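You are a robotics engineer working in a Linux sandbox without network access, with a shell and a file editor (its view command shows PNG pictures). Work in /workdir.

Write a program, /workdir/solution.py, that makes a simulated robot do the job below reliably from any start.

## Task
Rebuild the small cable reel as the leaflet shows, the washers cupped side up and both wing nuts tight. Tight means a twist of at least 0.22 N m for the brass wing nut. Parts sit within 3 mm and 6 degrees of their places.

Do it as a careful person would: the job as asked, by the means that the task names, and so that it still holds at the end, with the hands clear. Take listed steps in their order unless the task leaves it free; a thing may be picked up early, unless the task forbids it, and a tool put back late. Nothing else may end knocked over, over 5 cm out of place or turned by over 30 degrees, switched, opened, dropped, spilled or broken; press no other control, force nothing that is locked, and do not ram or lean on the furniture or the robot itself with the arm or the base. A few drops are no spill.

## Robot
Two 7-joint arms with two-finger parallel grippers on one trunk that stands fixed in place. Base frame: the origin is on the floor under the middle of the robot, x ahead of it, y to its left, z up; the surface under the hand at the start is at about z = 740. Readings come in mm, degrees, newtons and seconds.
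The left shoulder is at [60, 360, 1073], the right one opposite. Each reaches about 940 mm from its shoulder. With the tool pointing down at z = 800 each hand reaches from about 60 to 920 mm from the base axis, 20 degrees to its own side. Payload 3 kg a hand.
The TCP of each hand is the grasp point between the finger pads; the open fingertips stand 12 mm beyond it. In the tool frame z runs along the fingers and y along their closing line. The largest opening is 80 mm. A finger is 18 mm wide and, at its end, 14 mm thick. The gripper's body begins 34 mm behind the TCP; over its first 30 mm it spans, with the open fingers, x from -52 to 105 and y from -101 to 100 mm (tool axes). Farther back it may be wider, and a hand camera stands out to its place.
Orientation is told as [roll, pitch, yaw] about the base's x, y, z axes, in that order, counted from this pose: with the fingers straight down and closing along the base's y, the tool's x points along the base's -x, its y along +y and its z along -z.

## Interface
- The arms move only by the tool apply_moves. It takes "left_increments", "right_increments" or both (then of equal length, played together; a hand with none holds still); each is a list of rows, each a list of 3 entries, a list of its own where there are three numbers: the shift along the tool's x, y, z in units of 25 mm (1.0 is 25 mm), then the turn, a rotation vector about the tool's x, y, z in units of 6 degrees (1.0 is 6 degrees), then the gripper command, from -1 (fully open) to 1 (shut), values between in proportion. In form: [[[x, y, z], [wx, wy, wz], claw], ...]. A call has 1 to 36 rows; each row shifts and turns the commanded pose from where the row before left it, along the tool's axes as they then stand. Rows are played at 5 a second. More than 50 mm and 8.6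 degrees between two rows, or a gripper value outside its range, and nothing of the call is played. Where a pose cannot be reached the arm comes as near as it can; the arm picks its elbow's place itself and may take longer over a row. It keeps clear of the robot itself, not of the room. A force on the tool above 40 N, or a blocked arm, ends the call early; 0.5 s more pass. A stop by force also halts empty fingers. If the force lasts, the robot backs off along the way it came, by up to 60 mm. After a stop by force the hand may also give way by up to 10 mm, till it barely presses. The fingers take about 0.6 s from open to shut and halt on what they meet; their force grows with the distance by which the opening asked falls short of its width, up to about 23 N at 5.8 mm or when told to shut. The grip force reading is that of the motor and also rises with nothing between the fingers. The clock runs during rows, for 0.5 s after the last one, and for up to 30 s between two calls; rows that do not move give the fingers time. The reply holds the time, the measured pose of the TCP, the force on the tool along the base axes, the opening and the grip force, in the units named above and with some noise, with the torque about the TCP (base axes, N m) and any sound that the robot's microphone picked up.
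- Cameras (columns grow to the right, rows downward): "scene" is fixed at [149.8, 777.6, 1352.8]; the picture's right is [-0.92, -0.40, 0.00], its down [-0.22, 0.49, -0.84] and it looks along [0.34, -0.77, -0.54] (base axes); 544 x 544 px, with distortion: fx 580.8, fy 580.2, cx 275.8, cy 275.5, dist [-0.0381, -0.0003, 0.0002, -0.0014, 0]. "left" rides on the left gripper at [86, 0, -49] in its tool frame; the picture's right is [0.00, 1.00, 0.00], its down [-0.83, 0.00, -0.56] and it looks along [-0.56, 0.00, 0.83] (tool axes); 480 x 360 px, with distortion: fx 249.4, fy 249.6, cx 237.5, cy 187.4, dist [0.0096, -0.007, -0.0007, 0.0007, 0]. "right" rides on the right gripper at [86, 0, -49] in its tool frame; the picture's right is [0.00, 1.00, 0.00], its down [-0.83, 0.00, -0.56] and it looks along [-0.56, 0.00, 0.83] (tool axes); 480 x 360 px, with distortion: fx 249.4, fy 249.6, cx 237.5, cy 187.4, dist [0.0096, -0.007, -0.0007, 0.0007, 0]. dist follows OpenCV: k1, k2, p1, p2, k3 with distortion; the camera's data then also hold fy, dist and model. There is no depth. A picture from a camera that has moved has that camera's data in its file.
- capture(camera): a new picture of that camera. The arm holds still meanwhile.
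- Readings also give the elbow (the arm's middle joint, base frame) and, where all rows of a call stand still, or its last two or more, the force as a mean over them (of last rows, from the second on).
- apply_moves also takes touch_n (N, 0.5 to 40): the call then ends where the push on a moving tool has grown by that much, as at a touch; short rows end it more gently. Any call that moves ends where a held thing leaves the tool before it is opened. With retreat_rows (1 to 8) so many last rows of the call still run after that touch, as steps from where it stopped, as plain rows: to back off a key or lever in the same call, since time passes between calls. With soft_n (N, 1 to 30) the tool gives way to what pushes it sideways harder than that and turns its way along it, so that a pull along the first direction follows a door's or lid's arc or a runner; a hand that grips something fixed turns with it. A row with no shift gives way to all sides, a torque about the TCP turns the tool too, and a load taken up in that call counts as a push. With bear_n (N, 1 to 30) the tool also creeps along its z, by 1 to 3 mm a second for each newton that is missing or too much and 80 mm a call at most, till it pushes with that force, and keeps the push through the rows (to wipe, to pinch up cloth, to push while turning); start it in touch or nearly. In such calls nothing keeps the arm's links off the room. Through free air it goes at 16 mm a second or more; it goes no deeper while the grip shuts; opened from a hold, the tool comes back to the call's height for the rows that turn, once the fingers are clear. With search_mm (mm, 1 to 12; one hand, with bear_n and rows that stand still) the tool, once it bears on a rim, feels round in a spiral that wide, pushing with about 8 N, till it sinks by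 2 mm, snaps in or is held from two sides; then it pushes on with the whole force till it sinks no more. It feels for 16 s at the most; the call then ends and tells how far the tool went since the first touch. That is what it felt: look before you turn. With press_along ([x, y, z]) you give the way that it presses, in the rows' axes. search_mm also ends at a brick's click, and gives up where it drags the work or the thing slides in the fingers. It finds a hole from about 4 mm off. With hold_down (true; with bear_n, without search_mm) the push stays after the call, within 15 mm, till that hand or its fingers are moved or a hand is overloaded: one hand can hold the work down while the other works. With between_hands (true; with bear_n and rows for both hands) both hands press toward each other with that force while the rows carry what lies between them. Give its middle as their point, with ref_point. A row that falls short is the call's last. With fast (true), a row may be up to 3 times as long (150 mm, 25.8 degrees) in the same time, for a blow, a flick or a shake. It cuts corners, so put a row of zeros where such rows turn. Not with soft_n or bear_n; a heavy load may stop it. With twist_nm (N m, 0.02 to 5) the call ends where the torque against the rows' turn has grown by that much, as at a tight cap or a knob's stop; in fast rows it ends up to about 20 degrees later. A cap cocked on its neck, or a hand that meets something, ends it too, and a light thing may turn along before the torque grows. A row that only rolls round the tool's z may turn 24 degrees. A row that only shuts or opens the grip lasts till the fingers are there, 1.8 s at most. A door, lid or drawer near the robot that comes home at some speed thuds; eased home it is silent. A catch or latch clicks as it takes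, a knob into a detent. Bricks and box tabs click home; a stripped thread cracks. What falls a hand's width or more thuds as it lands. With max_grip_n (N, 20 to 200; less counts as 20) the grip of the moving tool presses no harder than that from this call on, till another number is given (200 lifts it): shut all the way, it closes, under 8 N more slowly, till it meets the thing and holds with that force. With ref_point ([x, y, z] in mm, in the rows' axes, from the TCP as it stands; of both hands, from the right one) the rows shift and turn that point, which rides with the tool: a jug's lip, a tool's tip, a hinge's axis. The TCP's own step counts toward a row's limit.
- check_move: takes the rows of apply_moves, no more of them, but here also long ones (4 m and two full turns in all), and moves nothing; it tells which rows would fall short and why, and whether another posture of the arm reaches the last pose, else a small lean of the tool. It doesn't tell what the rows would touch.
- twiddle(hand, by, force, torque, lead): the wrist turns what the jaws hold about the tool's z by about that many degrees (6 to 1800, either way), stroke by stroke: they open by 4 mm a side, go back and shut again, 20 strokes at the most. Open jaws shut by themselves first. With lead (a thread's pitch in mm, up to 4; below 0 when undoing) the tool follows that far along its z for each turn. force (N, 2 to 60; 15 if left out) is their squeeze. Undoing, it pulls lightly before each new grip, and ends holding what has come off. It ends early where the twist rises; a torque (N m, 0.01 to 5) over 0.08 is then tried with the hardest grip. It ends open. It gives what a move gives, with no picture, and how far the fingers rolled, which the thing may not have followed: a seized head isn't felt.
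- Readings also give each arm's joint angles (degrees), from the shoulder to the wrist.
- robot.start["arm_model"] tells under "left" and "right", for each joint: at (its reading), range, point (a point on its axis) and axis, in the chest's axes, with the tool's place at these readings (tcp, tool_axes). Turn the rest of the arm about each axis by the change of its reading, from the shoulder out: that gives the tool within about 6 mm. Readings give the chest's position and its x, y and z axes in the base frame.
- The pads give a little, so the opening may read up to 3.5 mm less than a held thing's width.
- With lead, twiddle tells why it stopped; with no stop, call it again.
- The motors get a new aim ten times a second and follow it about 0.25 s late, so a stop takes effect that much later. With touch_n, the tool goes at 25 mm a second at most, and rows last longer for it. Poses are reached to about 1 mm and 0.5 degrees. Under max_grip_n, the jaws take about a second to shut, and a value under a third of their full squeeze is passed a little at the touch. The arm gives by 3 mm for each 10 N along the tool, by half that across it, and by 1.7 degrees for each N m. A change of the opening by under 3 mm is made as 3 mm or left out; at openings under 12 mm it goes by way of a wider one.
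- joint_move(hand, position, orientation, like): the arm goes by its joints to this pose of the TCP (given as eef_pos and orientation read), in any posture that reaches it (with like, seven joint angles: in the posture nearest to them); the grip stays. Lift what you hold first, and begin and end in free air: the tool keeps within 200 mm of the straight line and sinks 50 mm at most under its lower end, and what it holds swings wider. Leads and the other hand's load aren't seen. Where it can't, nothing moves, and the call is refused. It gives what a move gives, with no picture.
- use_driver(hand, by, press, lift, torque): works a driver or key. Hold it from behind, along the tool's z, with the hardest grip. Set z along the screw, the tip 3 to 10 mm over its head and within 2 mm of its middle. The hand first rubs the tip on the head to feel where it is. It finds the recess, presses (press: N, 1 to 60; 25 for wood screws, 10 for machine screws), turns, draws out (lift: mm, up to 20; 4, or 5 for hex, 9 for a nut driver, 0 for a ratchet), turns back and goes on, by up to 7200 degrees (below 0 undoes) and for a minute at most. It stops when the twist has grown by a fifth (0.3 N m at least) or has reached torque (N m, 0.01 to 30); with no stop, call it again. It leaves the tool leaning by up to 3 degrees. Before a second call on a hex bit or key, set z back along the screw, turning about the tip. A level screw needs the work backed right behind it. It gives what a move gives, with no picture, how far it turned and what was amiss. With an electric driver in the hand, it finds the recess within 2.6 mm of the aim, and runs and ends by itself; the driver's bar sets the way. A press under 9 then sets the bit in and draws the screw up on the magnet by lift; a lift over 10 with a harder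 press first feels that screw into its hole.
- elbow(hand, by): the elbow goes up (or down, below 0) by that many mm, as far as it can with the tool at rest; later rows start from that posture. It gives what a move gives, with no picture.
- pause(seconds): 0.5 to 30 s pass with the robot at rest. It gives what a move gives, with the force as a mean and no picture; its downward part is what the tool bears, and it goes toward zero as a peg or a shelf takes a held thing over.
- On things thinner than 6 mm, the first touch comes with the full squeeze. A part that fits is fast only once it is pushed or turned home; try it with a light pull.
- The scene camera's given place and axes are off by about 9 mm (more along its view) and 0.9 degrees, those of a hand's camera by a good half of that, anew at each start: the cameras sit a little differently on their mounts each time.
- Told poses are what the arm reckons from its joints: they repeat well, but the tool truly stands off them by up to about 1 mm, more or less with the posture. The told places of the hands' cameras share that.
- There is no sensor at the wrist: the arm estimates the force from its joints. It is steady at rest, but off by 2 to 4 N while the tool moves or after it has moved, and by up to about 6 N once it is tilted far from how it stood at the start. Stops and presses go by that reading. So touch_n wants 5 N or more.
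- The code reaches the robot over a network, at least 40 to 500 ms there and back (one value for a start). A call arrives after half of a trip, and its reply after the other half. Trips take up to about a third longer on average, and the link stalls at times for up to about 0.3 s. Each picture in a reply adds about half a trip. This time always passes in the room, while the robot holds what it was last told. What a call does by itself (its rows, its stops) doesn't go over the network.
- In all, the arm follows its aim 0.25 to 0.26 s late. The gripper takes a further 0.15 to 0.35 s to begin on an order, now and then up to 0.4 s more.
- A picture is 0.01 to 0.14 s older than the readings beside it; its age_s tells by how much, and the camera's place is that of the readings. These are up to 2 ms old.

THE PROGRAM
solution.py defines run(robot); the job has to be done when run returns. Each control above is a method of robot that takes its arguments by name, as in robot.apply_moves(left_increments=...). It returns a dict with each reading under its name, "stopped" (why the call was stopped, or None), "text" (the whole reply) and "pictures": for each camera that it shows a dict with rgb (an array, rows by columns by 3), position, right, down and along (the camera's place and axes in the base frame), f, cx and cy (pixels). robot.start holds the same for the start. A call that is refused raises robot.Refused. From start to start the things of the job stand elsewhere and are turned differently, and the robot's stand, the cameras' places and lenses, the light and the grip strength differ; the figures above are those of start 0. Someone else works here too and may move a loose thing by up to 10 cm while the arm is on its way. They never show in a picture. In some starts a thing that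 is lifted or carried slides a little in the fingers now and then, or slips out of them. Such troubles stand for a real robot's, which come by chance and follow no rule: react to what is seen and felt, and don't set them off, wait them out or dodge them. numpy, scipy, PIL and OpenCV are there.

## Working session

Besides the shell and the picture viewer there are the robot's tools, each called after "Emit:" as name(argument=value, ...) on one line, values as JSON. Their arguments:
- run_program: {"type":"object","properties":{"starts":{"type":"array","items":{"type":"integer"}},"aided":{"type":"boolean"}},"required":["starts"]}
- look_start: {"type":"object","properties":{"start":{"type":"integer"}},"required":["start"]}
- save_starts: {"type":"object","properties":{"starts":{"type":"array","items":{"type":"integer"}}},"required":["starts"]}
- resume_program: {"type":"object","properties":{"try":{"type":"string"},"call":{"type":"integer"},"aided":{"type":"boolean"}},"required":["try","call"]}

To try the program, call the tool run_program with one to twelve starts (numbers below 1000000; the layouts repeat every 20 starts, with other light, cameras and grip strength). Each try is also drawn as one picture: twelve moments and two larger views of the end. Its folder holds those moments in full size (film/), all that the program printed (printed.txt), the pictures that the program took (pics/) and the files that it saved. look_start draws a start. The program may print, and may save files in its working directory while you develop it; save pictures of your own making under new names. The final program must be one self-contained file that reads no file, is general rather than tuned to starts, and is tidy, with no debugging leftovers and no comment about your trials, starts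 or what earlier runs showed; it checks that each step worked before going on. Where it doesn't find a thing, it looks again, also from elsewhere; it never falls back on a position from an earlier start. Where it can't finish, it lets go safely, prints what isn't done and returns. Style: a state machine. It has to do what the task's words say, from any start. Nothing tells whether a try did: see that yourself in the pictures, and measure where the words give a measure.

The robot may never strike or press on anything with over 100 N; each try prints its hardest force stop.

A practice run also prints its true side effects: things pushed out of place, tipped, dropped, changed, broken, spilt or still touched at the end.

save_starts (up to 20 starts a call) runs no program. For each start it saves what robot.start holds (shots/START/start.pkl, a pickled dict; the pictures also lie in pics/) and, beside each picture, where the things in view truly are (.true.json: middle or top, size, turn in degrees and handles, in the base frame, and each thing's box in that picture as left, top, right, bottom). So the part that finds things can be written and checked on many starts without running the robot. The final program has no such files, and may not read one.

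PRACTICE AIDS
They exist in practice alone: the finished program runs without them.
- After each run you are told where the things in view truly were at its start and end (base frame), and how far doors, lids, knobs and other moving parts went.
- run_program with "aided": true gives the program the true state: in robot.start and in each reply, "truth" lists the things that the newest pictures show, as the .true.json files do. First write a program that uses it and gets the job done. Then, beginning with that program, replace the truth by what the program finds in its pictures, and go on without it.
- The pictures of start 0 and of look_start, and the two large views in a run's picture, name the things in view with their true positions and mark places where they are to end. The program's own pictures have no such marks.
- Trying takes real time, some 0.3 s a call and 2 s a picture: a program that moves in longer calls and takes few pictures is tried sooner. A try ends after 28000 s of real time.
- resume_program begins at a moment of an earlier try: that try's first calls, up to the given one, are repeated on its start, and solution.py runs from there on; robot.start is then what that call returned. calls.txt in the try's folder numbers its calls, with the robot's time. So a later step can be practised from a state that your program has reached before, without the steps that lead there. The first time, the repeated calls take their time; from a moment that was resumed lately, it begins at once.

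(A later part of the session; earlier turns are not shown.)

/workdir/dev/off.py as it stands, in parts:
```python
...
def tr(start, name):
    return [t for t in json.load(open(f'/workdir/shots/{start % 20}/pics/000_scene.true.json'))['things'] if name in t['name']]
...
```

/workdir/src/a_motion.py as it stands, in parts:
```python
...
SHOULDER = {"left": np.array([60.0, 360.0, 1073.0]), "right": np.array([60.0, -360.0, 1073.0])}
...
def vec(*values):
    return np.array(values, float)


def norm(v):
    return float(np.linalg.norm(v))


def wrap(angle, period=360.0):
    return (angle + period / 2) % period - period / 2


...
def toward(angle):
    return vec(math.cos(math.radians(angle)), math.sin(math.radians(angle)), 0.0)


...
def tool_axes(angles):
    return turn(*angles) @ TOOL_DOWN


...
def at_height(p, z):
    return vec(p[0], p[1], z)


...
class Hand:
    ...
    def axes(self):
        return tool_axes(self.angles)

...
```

```bash
cd /workdir && cat src/b_vision.py
```

```text
# ---------------------------------------------------------------- seeing

class Pose:
    """Place and axes of a thing."""

    def __init__(self, pos, axes=None, yaw=0.0):
        self.pos = np.array(pos, float)
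        self.axes = turn(yaw=yaw) if axes is None else np.array(axes, float)

    @property
    def yaw(self):
        return heading(self.axes[:, 0])

    @property
    def tilt(self):
        return math.degrees(math.acos(min(1.0, max(-1.0, self.axes[2, 2]))))

    def out(self, points):
        return np.asarray(points, float) @ self.axes.T + self.pos

    def into(self, points):
        return (np.asarray(points, float) - self.pos) @ self.axes

    def __matmul__(self, other):
        return Pose(self.out(other.pos), self.axes @ other.axes)

    def inverse(self):
        return Pose(-self.pos @ self.axes, self.axes.T)

    def nudged(self, step):
        """Shifted and turned along its own axes."""
        return Pose(self.out(step[:3]), self.axes @ spin(step[3:6]))


def camera_pose(picture):
    u, _, vt = np.linalg.svd(np.array([picture["right"], picture["down"], picture["along"]], float).T)
    return Pose(picture["position"], u @ vt)


def block(pose, low, high):
    """A box that hides what is behind it."""
    return pose, np.array(low, float), np.array(high, float)


class View:
    """A picture of a hand's camera, and how the room maps into it."""

    def __init__(self, picture, hand):
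        self.hand = hand
        self.rgb = cv2.GaussianBlur(np.asarray(picture["rgb"], np.float32), (0, 0), 0.6)
        self.log = np.log(self.rgb + 6.0)
        self.told = camera_pose(picture)
        self.tool = self.told @ hand.mount.inverse()
        self.focal = vec(picture["f"], picture.get("fy", picture["f"]))
        self.centre = vec(picture["cx"], picture["cy"])
        self.dist = np.array(picture.get("dist", np.zeros(5)), float)
        self.fingers = []
        for sign in (1, -1):
            for x, near, far, z0, z1 in ((10.5, -1.5, 15.5, -13.5, 13.5), (12.5, 0.0, 29.0, -60.0, -9.0)):
                y0, y1 = sorted((sign * (hand.gap / 2 + near), sign * (hand.gap / 2 + far)))
                self.fingers.append(block(self.tool, (-x, y0, z0), (x, y1, z1)))

    @property
    def camera(self):
        return self.told.nudged(self.hand.camera_fix)

    def project(self, points, camera=None):
        q = (camera or self.camera).into(points)
        depth = np.maximum(q[..., 2], 1e-3)
        x, y = np.clip(q[..., 0] / depth, -2, 2), np.clip(q[..., 1] / depth, -2, 2)
        k1, k2, p1, p2, k3 = self.dist
        r = np.minimum(x * x + y * y, 2.0)
        radial = 1 + r * (k1 + r * (k2 + r * k3))
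        return np.stack([x * radial + 2 * p1 * x * y + p2 * (r + 2 * x * x),
                         y * radial + p1 * (r + 2 * y * y) + 2 * p2 * x * y], -1) * self.focal + self.centre

    def on_level(self, pixels, z):
        lens = np.array([[self.focal[0], 0, self.centre[0]], [0, self.focal[1], self.centre[1]], [0, 0, 1]])
        flat = cv2.undistortPoints(np.asarray(pixels, float).reshape(-1, 1, 2), lens, self.dist).reshape(-1, 2)
        camera = self.camera
        rays = np.c_[flat, np.ones(len(flat))] @ camera.axes.T
        return camera.pos + rays * ((z - camera.pos[2]) / np.minimum(rays[:, 2], -1e-3))[:, None]

    def sees(self, points, blocks=()):
        """Which of the points are in the picture and behind neither a finger nor one of the blocks."""
        camera = self.camera
        pixels = self.project(points, camera)
        rows, columns = self.rgb.shape[:2]
        seen = np.all((pixels > 4) & (pixels < (columns - 5, rows - 5)), -1) & (camera.into(points)[..., 2] > 10)
        for pose, low, high in (*self.fingers, *blocks):
            eye = pose.into(camera.pos)
            ray = pose.into(points) - eye
            ray = np.where(np.abs(ray) < 1e-6, 1e-6, ray)
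            a, b = (low - eye) / ray, (high - eye) / ray
            enter, leave = np.minimum(a, b).max(-1), np.maximum(a, b).min(-1)
            seen &= ~((enter < leave) & (enter < 1.0) & (leave > 0.0))
        return seen

    def sample(self, image, points):
        return pick_pixels(image, self.project(points))

    def plan(self, image, middle, half, cell):
        """The image as seen from straight above at the height of middle: values, where they hold, and their places."""
        ticks = np.arange(-half, half + cell / 2, cell)
        x, y = np.meshgrid(middle[0] + ticks, middle[1] + ticks, indexing="ij")
        points = np.stack([x, y, np.full_like(x, middle[2])], -1)
        return self.sample(image, points), self.sees(points), points

    @property
    def blue(self):
        return self.log[..., 2]

    @property
    def green(self):
        return self.log[..., 1]

    @property
    def greyness(self):
        return self.log[..., 2] - self.log[..., 0]

    @property
    def yellowness(self):
        return self.log[..., 1] - 0.55 * self.log[..., 0] - 0.45 * self.log[..., 2]


def pick_pixels(image, pixels):
    return map_coordinates(image, [pixels[..., 1], pixels[..., 0]], order=1, mode="nearest")


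def segment(a, b, bright, spacing=3.0, margin=1.5):
    """Rows of an outline: point, direction of the edge, direction of its brighter side."""
    a, b = np.array(a, float), np.array(b, float)
    length = norm(b - a)
    along = (b - a) / length
    steps = np.linspace(margin, length - margin, max(2, round(length / spacing)))
    return np.c_[a + steps[:, None] * along, np.tile(np.r_[along, bright], (len(steps), 1))]


def circle(middle, radius, count, bright_outside):
    angles = np.arange(count) * 2 * np.pi / count
    out = np.stack([np.cos(angles), np.sin(angles), 0 * angles], 1)
    return np.c_[np.asarray(middle, float) + radius * out, np.cross(UP, out), out if bright_outside else -out]


def rectangle(pose, half_x, half_y, bright_outside, spacing=3.0):
    sign = 1 if bright_outside else -1
    sides = [segment((k * half_x, -half_y, 0), (k * half_x, half_y, 0), (k * sign, 0, 0), spacing, 2.5) for k in (-1, 1)]
    sides += [segment((-half_x, k * half_y, 0), (half_x, k * half_y, 0), (0, k * sign, 0), spacing, 2.5) for k in (-1, 1)]
    return placed(np.vstack(sides), pose)


def placed(outline, pose):
    return np.c_[pose.out(outline[:, :3]), outline[:, 3:6] @ pose.axes.T, outline[:, 6:] @ pose.axes.T]


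def find_edges(view, image, outline, reach, either_way=False):
    """Looks across each piece of the outline for its edge; gives pixels, normals and which were found."""
    points = outline[:, :3]
    pixels = view.project(points)
    along = view.project(points + outline[:, 3:6]) - pixels
    along /= np.maximum(np.linalg.norm(along, axis=1, keepdims=True), 1e-9)
    normal = np.stack([-along[:, 1], along[:, 0]], 1)
    normal *= np.sign((normal * (view.project(points + outline[:, 6:]) - pixels)).sum(1))[:, None]
    offsets = np.arange(-reach - 1.25, reach + 1.26, 0.25)
    line = pixels[:, None] + offsets[None, :, None] * normal[:, None]
    profile = sum(pick_pixels(image, line + k * along[:, None]) for k in (-1, 0, 1)) / 3
    slope, offsets = (profile[:, 8:] - profile[:, :-8]) / 2.0, offsets[4:-4]
    if either_way:
        slope = np.abs(slope)
    peak = (slope[:, 1:-1] >= slope[:, :-2]) & (slope[:, 1:-1] >= slope[:, 2:])
    best = 1 + (peak * slope[:, 1:-1] * np.exp(-0.5 * (offsets[1:-1] / reach) ** 2)).argmax(1)
    index = np.arange(len(points))
    before, top, after = slope[index, best - 1], slope[index, best], slope[index, best + 1]
    fine = np.clip(0.5 * (before - after) / np.minimum(before - 2 * top + after, -1e-9), -1, 1)
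    found = peak[index, best - 1] & (top > 0.025 * np.median(profile, 1).clip(20.0))
    return pixels + (offsets[best] + 0.25 * fine)[:, None] * normal, normal, found


class Model:
    """The edges of a thing that a camera at a given place can see, and the colour plane that shows them."""
    channel = 1
    either_way = False

    def outline(self, eye):
        raise NotImplementedError


def fit(model, views, pose, freedom, reaches=(6, 3, 2, 1.5), blocks=(), camera_freedom=None):
    """Moves the pose till the model's edges lie on those in the views; gives it with the share of edges that match.

    freedom tells how far the pose may be off along and about its own axes (0: not at all).
    With camera_freedom the place of the camera on its hand is corrected too.
    """
    hand = views[0].hand
    spread = np.r_[freedom, np.zeros(6) if camera_freedom is None else camera_freedom].astype(float)
    free = spread > 0
    state = np.r_[np.zeros(6), hand.camera_fix]
    share = 0.0
    for reach in reaches:
        now, sightings, expected = pose.nudged(state), [], 0
        for view in views:
            outline = model.outline(now.into(view.camera.pos))
            outline = outline[view.sees(now.out(outline[:, :3]), blocks)]
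            pixels, normals, found = find_edges(view, view.rgb[..., model.channel], placed(outline, now), reach, model.either_way)
            sightings.append((view, outline[found, :3], pixels[found], normals[found]))
            expected += len(outline)
        if sum(len(s[1]) for s in sightings) < 12:
            return pose, 0.0

        def misses(values):
            trial = state.copy()
            trial[free] = values
            there = pose.nudged(trial)
            return np.concatenate([((view.project(there.out(points), view.told.nudged(trial[6:])) - pixels) * normals).sum(1)
                                   for view, points, pixels, normals in sightings])

        soft = max(0.3, reach / 4)
        for _ in range(4):
            values = state[free]
            miss = misses(values)
            slopes = np.stack([(misses(values + 0.01 * unit) - miss) / 0.01 for unit in np.eye(len(values))], 1)
            weight = 1 / (1 + (miss / soft) ** 2) / (2.5 * soft) ** 2
            state[free] -= np.linalg.solve(slopes.T @ (slopes * weight[:, None]) + np.diag(spread[free] ** -2.0),
                                           slopes.T @ (weight * miss) + values / spread[free] ** 2)
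        hand.camera_fix = state[6:].copy()
        share = float((np.abs(misses(state[free])) < 0.8).sum() / expected)
    return pose.nudged(state), share


def match(values, valid, inner, outer):
    """For each cell of a plan, the mean under the inner mask less the mean under the outer one."""
    weight = valid.astype(np.float32)
    means = []
    for mask in (inner, outer):
        kernel = mask.astype(np.float32) / mask.sum()
        cover = cv2.filter2D(weight, -1, kernel, borderType=cv2.BORDER_CONSTANT)
        total = cv2.filter2D(values.astype(np.float32) * weight, -1, kernel, borderType=cv2.BORDER_CONSTANT)
        means.append(np.where(cover > 0.5, total / np.maximum(cover, 1e-3), np.nan))
    return np.nan_to_num(means[0] - means[1], nan=-1.0)


def peaks(score, count, radius):
    score, found = score.copy(), []
    for _ in range(count):
        i, j = np.unravel_index(score.argmax(), score.shape)
        if score[i, j] <= 0:
            break
        found.append((i, j))
        score[max(0, i - radius):i + radius + 1, max(0, j - radius):j + radius + 1] = -1
    return found


def cell_grid(half, cell):
    ticks = np.arange(-round(half / cell), round(half / cell) + 1) * cell
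    return np.meshgrid(ticks, ticks, indexing="ij")
```

```bash
cd /workdir && cat src/c_parts.py; cat dev/hooks.py; cat dev/off.py; cat dev/t1.py; cat dev/vm.py; ls dev
```

```text
# ---------------------------------------------------------------- the parts (mm)

TABLE = 740.0
BOARD_HEIGHT = 9.0
FLANGE_RADIUS, FLANGE_THICKNESS = 100.0, 12.0
SLOT_CIRCLE, BOLT_OFFSET = 58.0, 34.0
BASE_HEIGHT = 17.0
STAND_HEIGHT = 44.0
BOLT_LENGTH = 109.0
STAVE_BODY, STAVE_WIDTH, STAVE_THICKNESS = 80.0, 46.0, 12.0
TENON_LENGTH, TENON_WIDTH = 11.0, 28.0
RACK_HEIGHT = 12.0
RACK_PLACES = [(x, y) for x in (-60.0, 60.0) for y in (-68.0, 0.0, 68.0)]

LYING_FLAT = (15, 15, 0, 0, 0, 10)


def slot_pose(flange, number):
    """Slot 0 lies behind a bolt; x points outward."""
    return flange @ Pose(SLOT_CIRCLE * toward(60.0 * number), yaw=60.0 * number)


def bolt_pose(flange, number):
    return flange @ Pose(BOLT_OFFSET * toward(180.0 * number))


def bolt_blocks(base):
    return [block(bolt_pose(base, k), (-5, -5, 0), (5, 5, BOLT_LENGTH + 1)) for k in (0, 1)]


def stave_blocks(stave):
    return [block(stave, (-7.5, -24.5, -1), (7.5, 24.5, STAVE_BODY + 1)),
            block(stave, (-7.5, -15.5, -TENON_LENGTH - 1), (7.5, 15.5, STAVE_BODY + TENON_LENGTH + 1))]


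class Flange(Model):
    """Origin in the middle of the upper face, x along the bolts."""
    channel = 2

    def __init__(self, slots=range(6), holes=False):
        edges = [circle((0, 0, 0), 10.7, 14, True)]
        edges += [rectangle(slot_pose(Pose((0, 0, 0)), k), 6.35, 14.3, True) for k in slots]
        edges += [circle((k * BOLT_OFFSET, 0, 0), 4.4, 8, True) for k in (-1, 1) if holes]
        self.openings = np.vstack(edges)
        self.rim = circle((0, 0, 0), FLANGE_RADIUS - 0.3, 100, False)

    def outline(self, eye):
        rim = self.rim.copy()
        wall_seen = (rim[:, :2] @ eye[:2] / FLANGE_RADIUS - FLANGE_RADIUS) / max(eye[2], 1.0)
        rim[wall_seen > 0, 2] = -FLANGE_THICKNESS
        return np.vstack([self.openings, rim[(wall_seen <= 0) | (wall_seen > 0.25)]])


def slot_contrast(view, pose):
    """How much darker the six slots are than the wood between them."""
    ring = np.array([turn(yaw=30.0 * k) @ (SLOT_CIRCLE, y, 0) for k in range(12) for y in (-8, 0, 8)])
    light = view.sample(view.blue, pose.out(ring)).reshape(6, 2, 3).mean(2)
    return float(np.mean(light[:, 1] - light[:, 0]))


def find_flange(view, middle, half=420.0, blocks=()):
    """A flange whose face lies at the height of middle; its yaw is known up to 60 degrees."""
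    cell = 4.0
    values, valid, points = view.plan(view.greyness, middle, half, cell)
    radius = np.hypot(*cell_grid(125.0, cell))
    score = match(values, valid, (radius > 70) & (radius < 95), (radius > 107) & (radius < 125))
    best, best_share = None, 0.55
    for i, j in peaks(score, 4, 15):
        guesses = [Pose(points[i, j] + (x, y, 0), yaw=yaw) for x in (-6, 0, 6) for y in (-6, 0, 6) for yaw in range(0, 60, 6)]
        guess = max(guesses, key=lambda pose: slot_contrast(view, pose))
        pose, share = fit(Flange(), [view], guess, (15, 15, 3, 0, 0, 10), (7, 4, 2, 1.5), blocks)
        if share > best_share and abs(pose.pos[2] - middle[2]) < 18:
            best, best_share = pose, share
    return best


def along_bolts(views, flange):
    """The flange's pose, turned by whole slots so that x runs through its two bolts."""
    def contrast(pose):
        total = []
        for view in views:
            for k in (0, 1):
                shank = bolt_pose(pose, k).out(np.outer(np.linspace(3, BOLT_LENGTH - 5, 30), UP))
                side = np.cross(UP, shank[0] - view.camera.pos)
                side *= 7.0 / max(norm(side), 1e-6)
                left, middle, right = (np.stack([view.sample(view.log[..., c], shank + s * side) for c in range(3)], 1) for s in (-1, 0, 1))
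                total.append(np.median(np.minimum(np.abs(middle - left).max(1), np.abs(middle - right).max(1))))
        return np.mean(total)
    return max((flange @ Pose((0, 0, 0), yaw=yaw) for yaw in (0, 60, -60)), key=contrast)


def along_holes(views, flange):
    """The flange's pose, turned by whole slots so that x runs through its two bolt holes."""
    def light(pose):
        return sum(view.sample(view.blue, np.array([bolt_pose(pose, k).pos for k in (0, 1)])).sum() for view in views)
    return min((flange @ Pose((0, 0, 0), yaw=yaw) for yaw in (0, 60, -60)), key=light)


class Board(Model):
    """Origin in the middle of the upper face, x along the long side."""

    def outline(self, eye):
        edges = rectangle(Pose((0, 0, 0)), 150.0, 110.0, False, 8.0)
        return edges


def find_boards(view, middle, half=420.0):
    """Rough poses of what looks like a board, the best first."""
    cell = 5.0
    values, valid, points = view.plan(view.yellowness, middle, half, cell)
    x, y = cell_grid(215.0, cell)
    yaws = np.arange(-90.0, 90.0, 4.0)
    scores = []
    for yaw in yaws:
        c, s, _ = toward(yaw)
        outside = np.maximum(np.abs(c * x + s * y) - 150.0, np.abs(c * y - s * x) - 110.0)
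        scores.append(match(values, valid, (outside < -2) & (outside > -28), (outside > 2) & (outside < 24)))
    scores = np.array(scores)
    return [Pose(points[i, j], yaw=yaws[scores[:, i, j].argmax()]) for i, j in peaks(scores.max(0), 3, 25)]


def rack_poses(board):
    return [board @ Pose((x, y, RACK_HEIGHT)) for x, y in RACK_PLACES]


def find_stave_board(view, middle, away_from, half=420.0):
    for guess in find_boards(view, middle, half):
        if norm(guess.pos[:2] - away_from[:2]) < 170:
            continue
        blocks = [b for stave in rack_poses(guess) for b in stave_blocks(stave)]
        pose, share = fit(Board(), [view], guess, LYING_FLAT, (8, 4, 2, 1.5), blocks)
        if share > 0.5:
            return pose
    return None


class Stave(Model):
    """Origin between the lower shoulders, x through the thickness, y along the width."""

    def __init__(self, sunk):
        self.sunk = sunk

    def outline(self, eye):
        half, wide, narrow = STAVE_THICKNESS / 2, STAVE_WIDTH / 2, TENON_WIDTH / 2
        near = half if eye[0] > 0 else -half
        low, high = 2.0 - TENON_LENGTH, STAVE_BODY + TENON_LENGTH - 2.0
        edges = []
        for side in (-1, 1):
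            out = (0, side, 0)
            for y, z0, z1 in ((wide, 0, STAVE_BODY), (narrow, STAVE_BODY + 4, high), (narrow, low, 0)):
                if z0 < 0 and self.sunk:
                    continue
                x = -near if side * eye[1] > y else near
                edges.append(segment((x, side * y, z0), (x, side * y, z1), out, 2.5))
            edges.append(segment((near, side * narrow, 0), (near, side * wide, 0), -UP, 2.0))
            edges.append(segment((-near, side * (narrow + 2), STAVE_BODY), (-near, side * wide, STAVE_BODY), UP, 2.5))
        if not self.sunk:
            edges.append(segment((near, -narrow, low), (near, narrow, low), -UP, 2.0, 2.5))
        return np.vstack(edges)

import pickle as _pk
_log = open('log.txt', 'w')
def dbg(*a):
    print(*a, file=_log, flush=True)
np.set_printoptions(precision=2, suppress=True, linewidth=200)
_call = Link.call
_n = [0]
def _logged(self, name, **a):
    r = _call(self, name, **a)
    _n[0] += 1
    if name == 'capture':
        pic = dict(r['pictures'][a['camera']])
        rd = {k: v for k, v in self.reading.items() if k not in ('pictures', 'arm_model', 'text')}
        _pk.dump({'pic': pic, 'reading': rd, 'side': a['camera']}, open(f'v{_n[0]:03d}.pkl', 'wb'))
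        dbg(f'   #{_n[0]} capture {a["camera"]}')
    elif name != 'check_move':
        for s in ('left', 'right'):
            if f'{s}_increments' in a or a.get('hand') == s:
                g = lambda k: self.reading[f'{s}_{k}']
                opt = {k: v for k, v in a.items() if 'increments' not in k}
                dbg(f'   #{_n[0]} t{self.reading["clock"]} {name[:5]} {s[0]} n{len(a.get(s + "_increments", []))} p{g("eef_pos")} o{g("orientation")} F{g("ft_force")} T{g("torque")} g{g("finger_gap")}/{g("grasp_force")} j{[round(x) for x in g("joint angles")]} e{[round(x) for x in g("elbow")]}'.replace(', ', ','), opt or '')
        for l in r['text'].split('\n'):
            if not l.startswith(('left_', 'right_', 'clock', 'chest', 'left joints allow', 'right joints allow', 'truth')): dbg('      >>', l[:400])
    return r
Link.call = _logged
def truth(link, name):
    return [t for t in link.reading['truth'] if name in t['name']]
import glob, pickle, json, re, sys, time, os
for _f in sorted(glob.glob('/workdir/src/*.py')): exec(compile(open(_f).read(), _f, 'exec'))
np.set_printoptions(precision=2, suppress=True, linewidth=200)
class FakeHand:
    def __init__(s, run, side):
        s.side = side; s.camera_fix = np.zeros(6); s.gap = 80
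        s.mount = Pose(CAMERA_PLACE, np.array([[0, 1, 0], [-.827, 0, -.562], [-.562, 0, .827]]).T)
        s.mount.axes = camera_pose(dict(position=[0,0,0], right=s.mount.axes[:,0], down=s.mount.axes[:,1], along=s.mount.axes[:,2])).axes
        s.mount.pos = vec(85.5, 0, -48.6)
_hands = {}
def lv(run, n):
    d = pickle.load(open(f'/workdir/runs/{run}/v{n:03d}.pkl', 'rb'))
    h = _hands.setdefault((run, d['side']), FakeHand(run, d['side'])); h.gap = d['reading'][d['side'] + '_finger_gap']
    if d.get('fix') is not None: h.camera_fix = d['fix'].copy(); h.mount = Pose(*d['mount'])
    v = View(d['pic'], h); v.reading = d['reading']; v.raw = d['pic']['rgb']; return v
def tr(start, name):
    return [t for t in json.load(open(f'/workdir/shots/{start % 20}/pics/000_scene.true.json'))['things'] if name in t['name']]
def draw(v, items, sc=2.0, crop=None):
    im = cv2.resize(v.raw[..., ::-1], None, fx=sc, fy=sc, interpolation=cv2.INTER_CUBIC)
    allq = []
    for model, pose, col in items:
        P = pose.out(model.outline(pose.into(v.camera.pos))[:, :3]) if hasattr(model, 'outline') else pose.out(model)
        for q in v.project(P[v.sees(P)]):
            allq.append(q); cv2.circle(im, tuple(int(round(x)) for x in ((q + .5) * sc - .5) * 16), 12, col, -1, cv2.LINE_AA, 4)
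    if crop and allq:
        c = (np.mean(allq, 0) * sc).astype(int); im = cv2.copyMakeBorder(im, crop, crop, crop, crop, 0)[c[1]:c[1] + 2 * crop, c[0]:c[0] + 2 * crop]
    return np.ascontiguousarray(im[::-1, ::-1])
def mont(ims, cols, out='/workdir/m.png'):
    h = max(i.shape[0] for i in ims); w = max(i.shape[1] for i in ims)
    ims = [cv2.copyMakeBorder(i, 0, h - i.shape[0], 0, w - i.shape[1], 0) for i in ims]
    while len(ims) % cols: ims.append(ims[0] * 0)
    cv2.imwrite(out, np.vstack([np.hstack(ims[i:i + cols]) for i in range(0, len(ims), cols)]))
RED, GRN = (0, 0, 255), (0, 255, 0)
from off import *
ims=[]
for s in (21,22,23,25,29,30,32,37,38,39):
    run=f'005_start{s}'; t0=time.time()
    vr,vl=lv(run,2),lv(run,4)
    lf=find_flange(vr,vec(600,-250,796)); bf=find_flange(vl,vec(600,50,757))
    tl,tb,ts=tr(s,'loose')[0],tr(s,'bolted')[0],tr(s,'stave board')[0]
    sb=find_stave_board(vl,vec(550,250,749),lf.pos)
    print(s,'coarse',lf and lf.pos-[*tl['centre'][:2],796], bf and bf.pos-[*tb['centre'][:2],757], sb and (sb.pos-[*ts['centre'][:2],749], round(wrap(sb.yaw-ts['yaw']-90,180),1)), round(time.time()-t0,1))
    if s==30: continue
    for vs,p,t,z,holes in (([vl]+[lv(run,n) for n in (6,8,10)],bf,tb,757,False),([vr]+[lv(run,n) for n in (15,17,19)],lf,tl,796,True)):
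        p,sh=fit(Flange(),vs,p,(20,20,10,0,0,10),(14,10,6,3,2,1.5),camera_freedom=(6,6,6,1,1,1))
        p=(along_holes if holes else along_bolts)(vs[1:],p)
        p,sh=fit(Flange(holes=holes),vs,p,(20,20,10,0,0,10),(2,1.5),() if holes else bolt_blocks(p),camera_freedom=(6,6,6,1,1,1))
        print('   ',p.pos-[*t['centre'][:2],z],round(wrap(p.yaw-t['yaw'],180),2),round(sh,2),vs[0].hand.camera_fix,[round(norm(fit(Flange(),[v],p,(5,5,5,0,0,3),(2,1.5))[0].pos-p.pos),2) for v in vs])
    v=lv(run,12); b,sh=fit(Board(),[v],sb,LYING_FLAT,(10,5,2,1.5),[b for st in rack_poses(sb) for b in stave_blocks(st)])
    print('    board',b.pos-[*ts['centre'][:2],749],round(sh,2)); items=[(Board(),b,GRN)]; o=[]
    for st in rack_poses(b):
        q,sh=fit(Stave(True),[v],st,(2,2,0,0,0,3),(3,2,1.5)); o.append((st.into(q.pos)[:2].round(1).tolist(),round(sh,2))); items.append((Stave(True),q,RED))
    print('   ',o); ims.append(draw(v,items,2,260))
mont(ims[:6],3)
import sys,cv2,numpy as np,pickle
# usage: vm.py out cols scale v-files...   (pictures turned by 180 degrees)
out,cols,sc=sys.argv[1],int(sys.argv[2]),float(sys.argv[3])
ims=[]
for f in sys.argv[4:]:
    b=None
    if ':' in f: f,b=f.split(':')
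    d=pickle.load(open(f,'rb')); im=d['pic']['rgb'][...,::-1]
    if d['side']!='scene': im=im[::-1,::-1]
    if b: x0,y0,x1,y1=map(int,b.split(',')); im=im[y0:y1,x0:x1]
    im=cv2.resize(im,None,fx=sc,fy=sc,interpolation=cv2.INTER_CUBIC if sc>1 else cv2.INTER_AREA)
    cv2.putText(im,'/'.join(f.split('/')[-2:])[:-4],(3,12),0,0.45,(0,0,255),1)
    ims.append(im)
h=max(i.shape[0] for i in ims);w=max(i.shape[1] for i in ims)
ims=[cv2.copyMakeBorder(i,0,h-i.shape[0],0,w-i.shape[1],0) for i in ims]
while len(ims)%cols: ims.append(ims[0]*0)
cv2.imwrite(out,np.vstack([np.hstack(ims[i:i+cols]) for i in range(0,len(ims),cols)]))
base.py
crop.py
e1.py
e2.py
e3.py
e4.py
g1.py
hooks.py
k.py
mont.py
off.py
t1.py
vis.py
vm.py
```

```bash
cd /workdir && cat dev/g1.py; cat dev/k.py; cat shots/1/pics/000_scene.true.json | head -c 4000; ls start0/pics
```

```text
from vis import *
np.set_printoptions(precision=2, suppress=True, linewidth=160)
def fit(views, x0, holes):
    x = np.r_[x0, np.zeros(6), 100, 58, 30, 13.5, 11, 34, 4.7]
    for reach in (9, 6, 3, 2, 1.5, 1.5):
        def world(x):
            P, T, N = flange_model(x[10:], holes); R = rz(x[3]); return P @ R.T + x[:3], T @ R.T, N @ R.T
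        obs = [find_edges(v, x[4:10], *world(x), reach) for v in views]
        x_ = x.copy()
        def res(x, split=False):
            P = world(x)[0]
            r = [((v.project(P, x[4:10]) - q) * n).sum(1)[ok] for v, (q, n, ok) in zip(views, obs)]
            if split: return r
            return np.concatenate(r + [x[4:7] / 50, x[7:10] / 5, (x[10:] - x_[10:]) * (30 if reach > 4 else .01)])
        x = least_squares(res, x, loss='cauchy', f_scale=reach / 5).x
    print(x[:4], x[4:10], x[10:]); print([(len(r), round(float(np.median(np.abs(r))), 2)) for r in res(x, True)])
    for v, (q, n, ok) in zip(views, obs):
        def r1(y):
            P = world(np.r_[y, x[4:]])[0]; return ((v.project(P, x[4:10]) - q) * n).sum(1)[ok]
        print('   ', least_squares(r1, x[:4], loss='cauchy', f_scale=.3).x - x[:4])
    show(views[0], [((0, 0, 255), views[0].project(world(x)[0], x[4:10]))], '../m.png')
    return x
d = '../runs/003_start0/'
fit([load(d + f'lf{i}.pkl') for i in (0, 1, 2, 3, 4, 5, 6)], [477, -260, 796, -90], True)
fit([load(d + f'bf{i}.pkl') for i in (0, 1, 2)] + [load(f'../runs/002_start0/bf{i}.pkl') for i in (0, 1)], [456, 15, 757, 45], False)
import sys,re
{"time_s": 0.0, "things": [{"name": "bolted reel flange", "centre": [568.0, 23.0, 803.0], "size": [200.0, 200.0, 126.0], "yaw": -95.0, "tilt": 0, "foot_top_z": [740.0, 866.0], "box": [240, 242, 370, 359]}, {"name": "reel stave", "centre": [476.0, 373.0, 801.0], "size": [12.0, 46.0, 102.0], "yaw": 12.0, "tilt": 0, "foot_top_z": [750.0, 852.0], "box": [146, 410, 187, 491]}, {"name": "reel stave", "centre": [491.0, 307.0, 801.0], "size": [12.0, 46.0, 102.0], "yaw": 12.0, "tilt": 0, "foot_top_z": [750.0, 852.0], "box": [185, 374, 219, 451]}, {"name": "reel stave", "centre": [505.0, 240.0, 801.0], "size": [12.0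, 46.0, 102.0], "yaw": 12.0, "tilt": 0, "foot_top_z": [750.0, 852.0], "box": [218, 341, 248, 415]}, {"name": "reel stave", "centre": [594.0, 398.0, 801.0], "size": [12.0, 46.0, 102.0], "yaw": 12.0, "tilt": 0, "foot_top_z": [750.0, 852.0], "box": [64, 373, 108, 450]}, {"name": "reel stave", "centre": [608.0, 332.0, 801.0], "size": [12.0, 46.0, 102.0], "yaw": 12.0, "tilt": 0, "foot_top_z": [750.0, 852.0], "box": [104, 341, 143, 415]}, {"name": "reel stave", "centre": [622.0, 265.0, 801.0], "size": [12.0, 46.0, 102.0], "yaw": 12.0, "tilt": 0, "foot_top_z": [750.0, 852.0], "box": [141, 313, 174, 383]}, {"name": "loose reel flange", "centre": [599.0, -234.0, 790.0], "size": [200.0, 200.0, 12.0], "yaw": -82.0, "tilt": 0, "foot_top_z": [784.0, 796.0], "box": [328, 198, 440, 258]}, {"name": "cupped washer", "centre": [432.0, -174.0, 761.0], "size": [36.0, 36.0, 5.0], "yaw": -82.0, "tilt": 0, "foot_top_z": [759.0, 764.0], "box": [435, 281, 458, 294]}, {"name": "cupped washer", "centre": [439.0, -225.0, 761.0], "size": [36.0, 36.0, 5.0], "yaw": -82.0, "tilt": 0, "foot_top_z": [759.0, 764.0], "box": [448, 266, 470, 280]}, {"name": "brass wing nut", "centre": [463.0, -297.0, 757.0], "size": [39.0, 16.0, 21.0], "yaw": -34.0, "tilt": 90, "foot_top_z": [749.0, 765.0], "box": [458, 248, 475, 261]}, {"name": "brass wing nut", "centre": [525.0, -340.0, 757.0], "size": [39.0, 16.0, 21.0], "yaw": 143.0, "tilt": 90, "foot_top_z": [749.0, 765.0], "box": [440, 229, 454, 240]}, {"name": "stave board", "centre": [549.0, 319.0, 750.0], "size": [220.0, 300.0, 21.0], "yaw": -78.0, "tilt": 0, "foot_top_z": [740.0, 761.0], "box": [16, 341, 311, 548]}, {"name": "leaflet", "centre": [854.0, -38.0, 873.0], "size": [420.0, 193.0, 265.0], "yaw": -91.0, "tilt": 0, "foot_top_z": [740.0, 1005.0], "box": [81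, 104, 320, 313]}, {"name": "flange board", "centre": [554.0, -240.0, 762.0], "size": [220.0, 300.0, 44.0], "yaw": -82.0, "tilt": 0, "foot_top_z": [740.0, 784.0], "box": [301, 224, 506, 315]}]}000_left.json
000_left.png
000_right.json
000_right.png
000_scene.json
000_scene.png
```

View /workdir/start0/pics/000_scene.png

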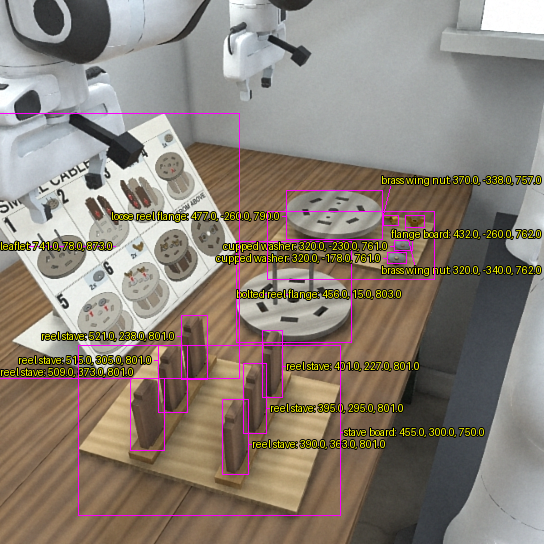

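```bash
cd /workdir/dev && cat > r1.py <<'EOF'
from off import *
def stretch(side,pos,axes):
    z=axes[:,2]; d=pos-207*z-SHOULDER[side]; u=d-(d@z)*z; return norm(d-88*u/norm(u))
def hand_pose(c,phi,lean):
    # tool x points outward along phi, wrist leans outward
    ax=tool_axes((0,-lean,phi+180))
    return c+100.7*toward(phi)+vec(0,0,6),ax
for s in range(20):
    b=tr(s,'bolted')[0]; l=tr(s,'loose')[0]
    B=vec(*b['centre'][:2],757); L=vec(*l['centre'][:2],790)
    out=[]
    for k in range(6):
        p=B+58*toward(b['yaw']+60*k)
        for t in (0,5,10,15,20,25,30):
            m=min(max(stretch('left',at_height(p,z),tool_axes((0,sg*t,b['yaw']+60*k))) for z in (850,985)) for sg in (1,-1))
            if m<695: break
        out.append((t,round(m)))
    best=[]
    for lean in (10,20,30,40):
        o=[]
        for d in (-180,0,180):
          dy=wrap(b['yaw']-l['yaw'],180)+d
          for phi in range(0,181,5):
            if not -10<=phi+dy<=190: continue
            m=max(stretch(sd,*hand_pose(c,ph+e,lean)) for sd,e in (('left',0),('right',180)) for c,ph in ((L,phi),(at_height(L,890),phi),(at_height(B,890),phi+dy),(at_height(B,843),phi+dy)))
            o.append((round(m),phi,phi+dy))
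        best.append(min(o))
    print(s,B[:2],b['yaw'],L[:2],l['yaw'],[o for o in out if o[0]],best)
EOF
python3 r1.py
```

```text
0 [456.  15.] 45.0 [ 477. -260.] -90.0 [] [(531, 125, 80.0), (506, 120, 75.0), (488, 120, 75.0), (479, 120, 75.0)]
1 [568.  23.] -95.0 [ 599. -234.] -82.0 [] [(586, 130, 117.0), (561, 125, 112.0), (549, 115, 102.0), (550, 110, 97.0)]
2 [451.  83.] -68.0 [ 543. -191.] -88.0 [] [(523, 115, 135.0), (504, 110, 130.0), (494, 105, 125.0), (493, 100, 120.0)]
3 [615.  16.] -177.0 [ 679. -261.] -90.0 [] [(659, 135, 48.0), (645, 125, 38.0), (665, 125, 38.0), (686, 125, 38.0)]
4 [661.  43.] -59.0 [ 659. -265.] -88.0 [] [(673, 105, 134.0), (662, 95, 124.0), (659, 90, 119.0), (657, 90, 119.0)]
5 [429. -28.] -24.0 [ 481. -335.] -104.0 [] [(596, 120, 20.0), (570, 120, 20.0), (551, 125, 25.0), (545, 135, 35.0)]
6 [463. -34.] 68.0 [ 527. -310.] -90.0 [] [(600, 120, 98.0), (574, 120, 98.0), (555, 120, 98.0), (545, 120, 98.0)]
7 [465.  36.] -150.0 [ 511. -265.] -91.0 [] [(555, 120, 61.0), (529, 125, 66.0), (510, 125, 66.0), (504, 115, 56.0)]
8 [460.  69.] -46.0 [ 514. -201.] -90.0 [] [(513, 145, 9.0), (522, 90, 134.0), (521, 85, 129.0), (516, 85, 129.0)]
9 [430.  15.] 177.0 [ 469. -263.] -79.0 [] [(529, 125, 21.0), (505, 130, 26.0), (496, 140, 36.0), (521, 140, 36.0)]
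10 [745.  25.] -67.0 [ 777. -260.] -90.0 [(15, 686), (15, 687), (5, 693)] [(749, 110, 133.0), (742, 105, 128.0), (738, 100, 123.0), (730, 95, 118.0)]
11 [506. 104.] 116.0 [ 547. -195.] -91.0 [] [(543, 160, 7.0), (537, 95, 122.0), (530, 90, 117.0), (524, 90, 117.0)]
12 [425.  27.] 19.0 [ 564. -256.] -88.0 [] [(579, 130, 57.0), (553, 130, 57.0), (537, 120, 47.0), (535, 110, 37.0)]
13 [541.  10.] -174.0 [ 578. -236.] -85.0 [] [(573, 130, 41.0), (557, 135, 46.0), (585, 135, 46.0), (605, 130, 41.0)]
14 [620.  -7.] -171.0 [ 670. -259.] -90.0 [] [(652, 130, 49.0), (638, 130, 49.0), (657, 125, 44.0), (676, 125, 44.0)]
15 [454. -19.] 108.0 [ 506. -303.] -97.0 [] [(583, 120, 145.0), (556, 125, 150.0), (538, 120, 145.0), (530, 115, 140.0)]
16 [385. -83.] -62.0 [ 510. -349.] -89.0 [] [(623, 120, 147.0), (596, 120, 147.0), (577, 120, 147.0), (566, 120, 147.0)]
17 [502. 104.] 116.0 [ 531. -185.] -87.0 [] [(534, 95, 118.0), (522, 95, 118.0), (512, 90, 113.0), (505, 90, 113.0)]
18 [483. -88.] 31.0 [ 476. -367.] -94.0 [] [(621, 115, 60.0), (594, 120, 65.0), (575, 120, 65.0), (564, 120, 65.0)]
19 [598. -18.] -18.0 [ 635. -360.] -110.0 [] [(704, 125, 37.0), (677, 125, 37.0), (657, 130, 42.0), (676, 130, 42.0)]
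```

```bash
cd /workdir && python3 dev/vm.py m.png 2 1.6 runs/005_start21/v012.pkl runs/005_start21/v021.pkl; ls runs; ls runs/004_start0 | head -50; cat dev/e4.py | head -80
```

```text
002_start0
003_start0
004_start0
005_start21
005_start22
005_start23
005_start25
005_start29
005_start30
005_start32
005_start35
005_start36
005_start37
005_start38
005_start39
bolt0.pkl
bolt0.png
bolt1.pkl
bolt1.png
calls.txt
film
film.png
pics
printed.txt
solution.py
st0.pkl
st0.png
st1.pkl
st1.png
st2.pkl
st2.png
st3.pkl
st3.png
st4.pkl
st4.png
st5.pkl
st5.png
st6.pkl
st6.png
class View:
    def __init__(s, *a): pass
def run(robot):
    link = Link(robot); L, R = Hand(link, 'left'), Hand(link, 'right')
    bf = vec(*truth(link, 'bolted')[0]['centre'][:2], 757); lf = vec(*truth(link, 'loose')[0]['centre'][:2], 796)
    sb = vec(*truth(link, 'stave board')[0]['centre'][:2], 800)
    fb = truth(link, 'flange board')[0]
    R.go(*viewpoint([550, -270, 740], 436, 0, 20)); R.look()
    L.go(*viewpoint([550, 170, 740], 436, 0, 20)); L.look()
    b = L.bearing(bf)
    for yaw, slant, d in ((b + 30, 15, 270), (b - 20, 42, 290), (b - 140, 22, 260)):
        L.go(*viewpoint(bf, d, yaw, slant)); L.look()
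    L.go(*viewpoint(sb, 280, 0, 30)); L.look()
    L.go([450, 350, 1050], [0, 0, 0])
    b = R.bearing(lf)
    for yaw, slant, d in ((b - 30, 15, 240), (b + 30, 42, 260), (b + 140, 22, 230)):
        R.go(*viewpoint(lf, d, yaw, slant)); R.look()
    c = vec(*fb['centre'][:2], 750) + toward(fb['yaw'] + 90) * -70 + toward(fb['yaw']) * 30
    R.go(*viewpoint(c, 220, fb['yaw'] + 90, 15)); R.look()
    R.go(*viewpoint(c, 200, fb['yaw'] + 180, 25)); R.look()
```

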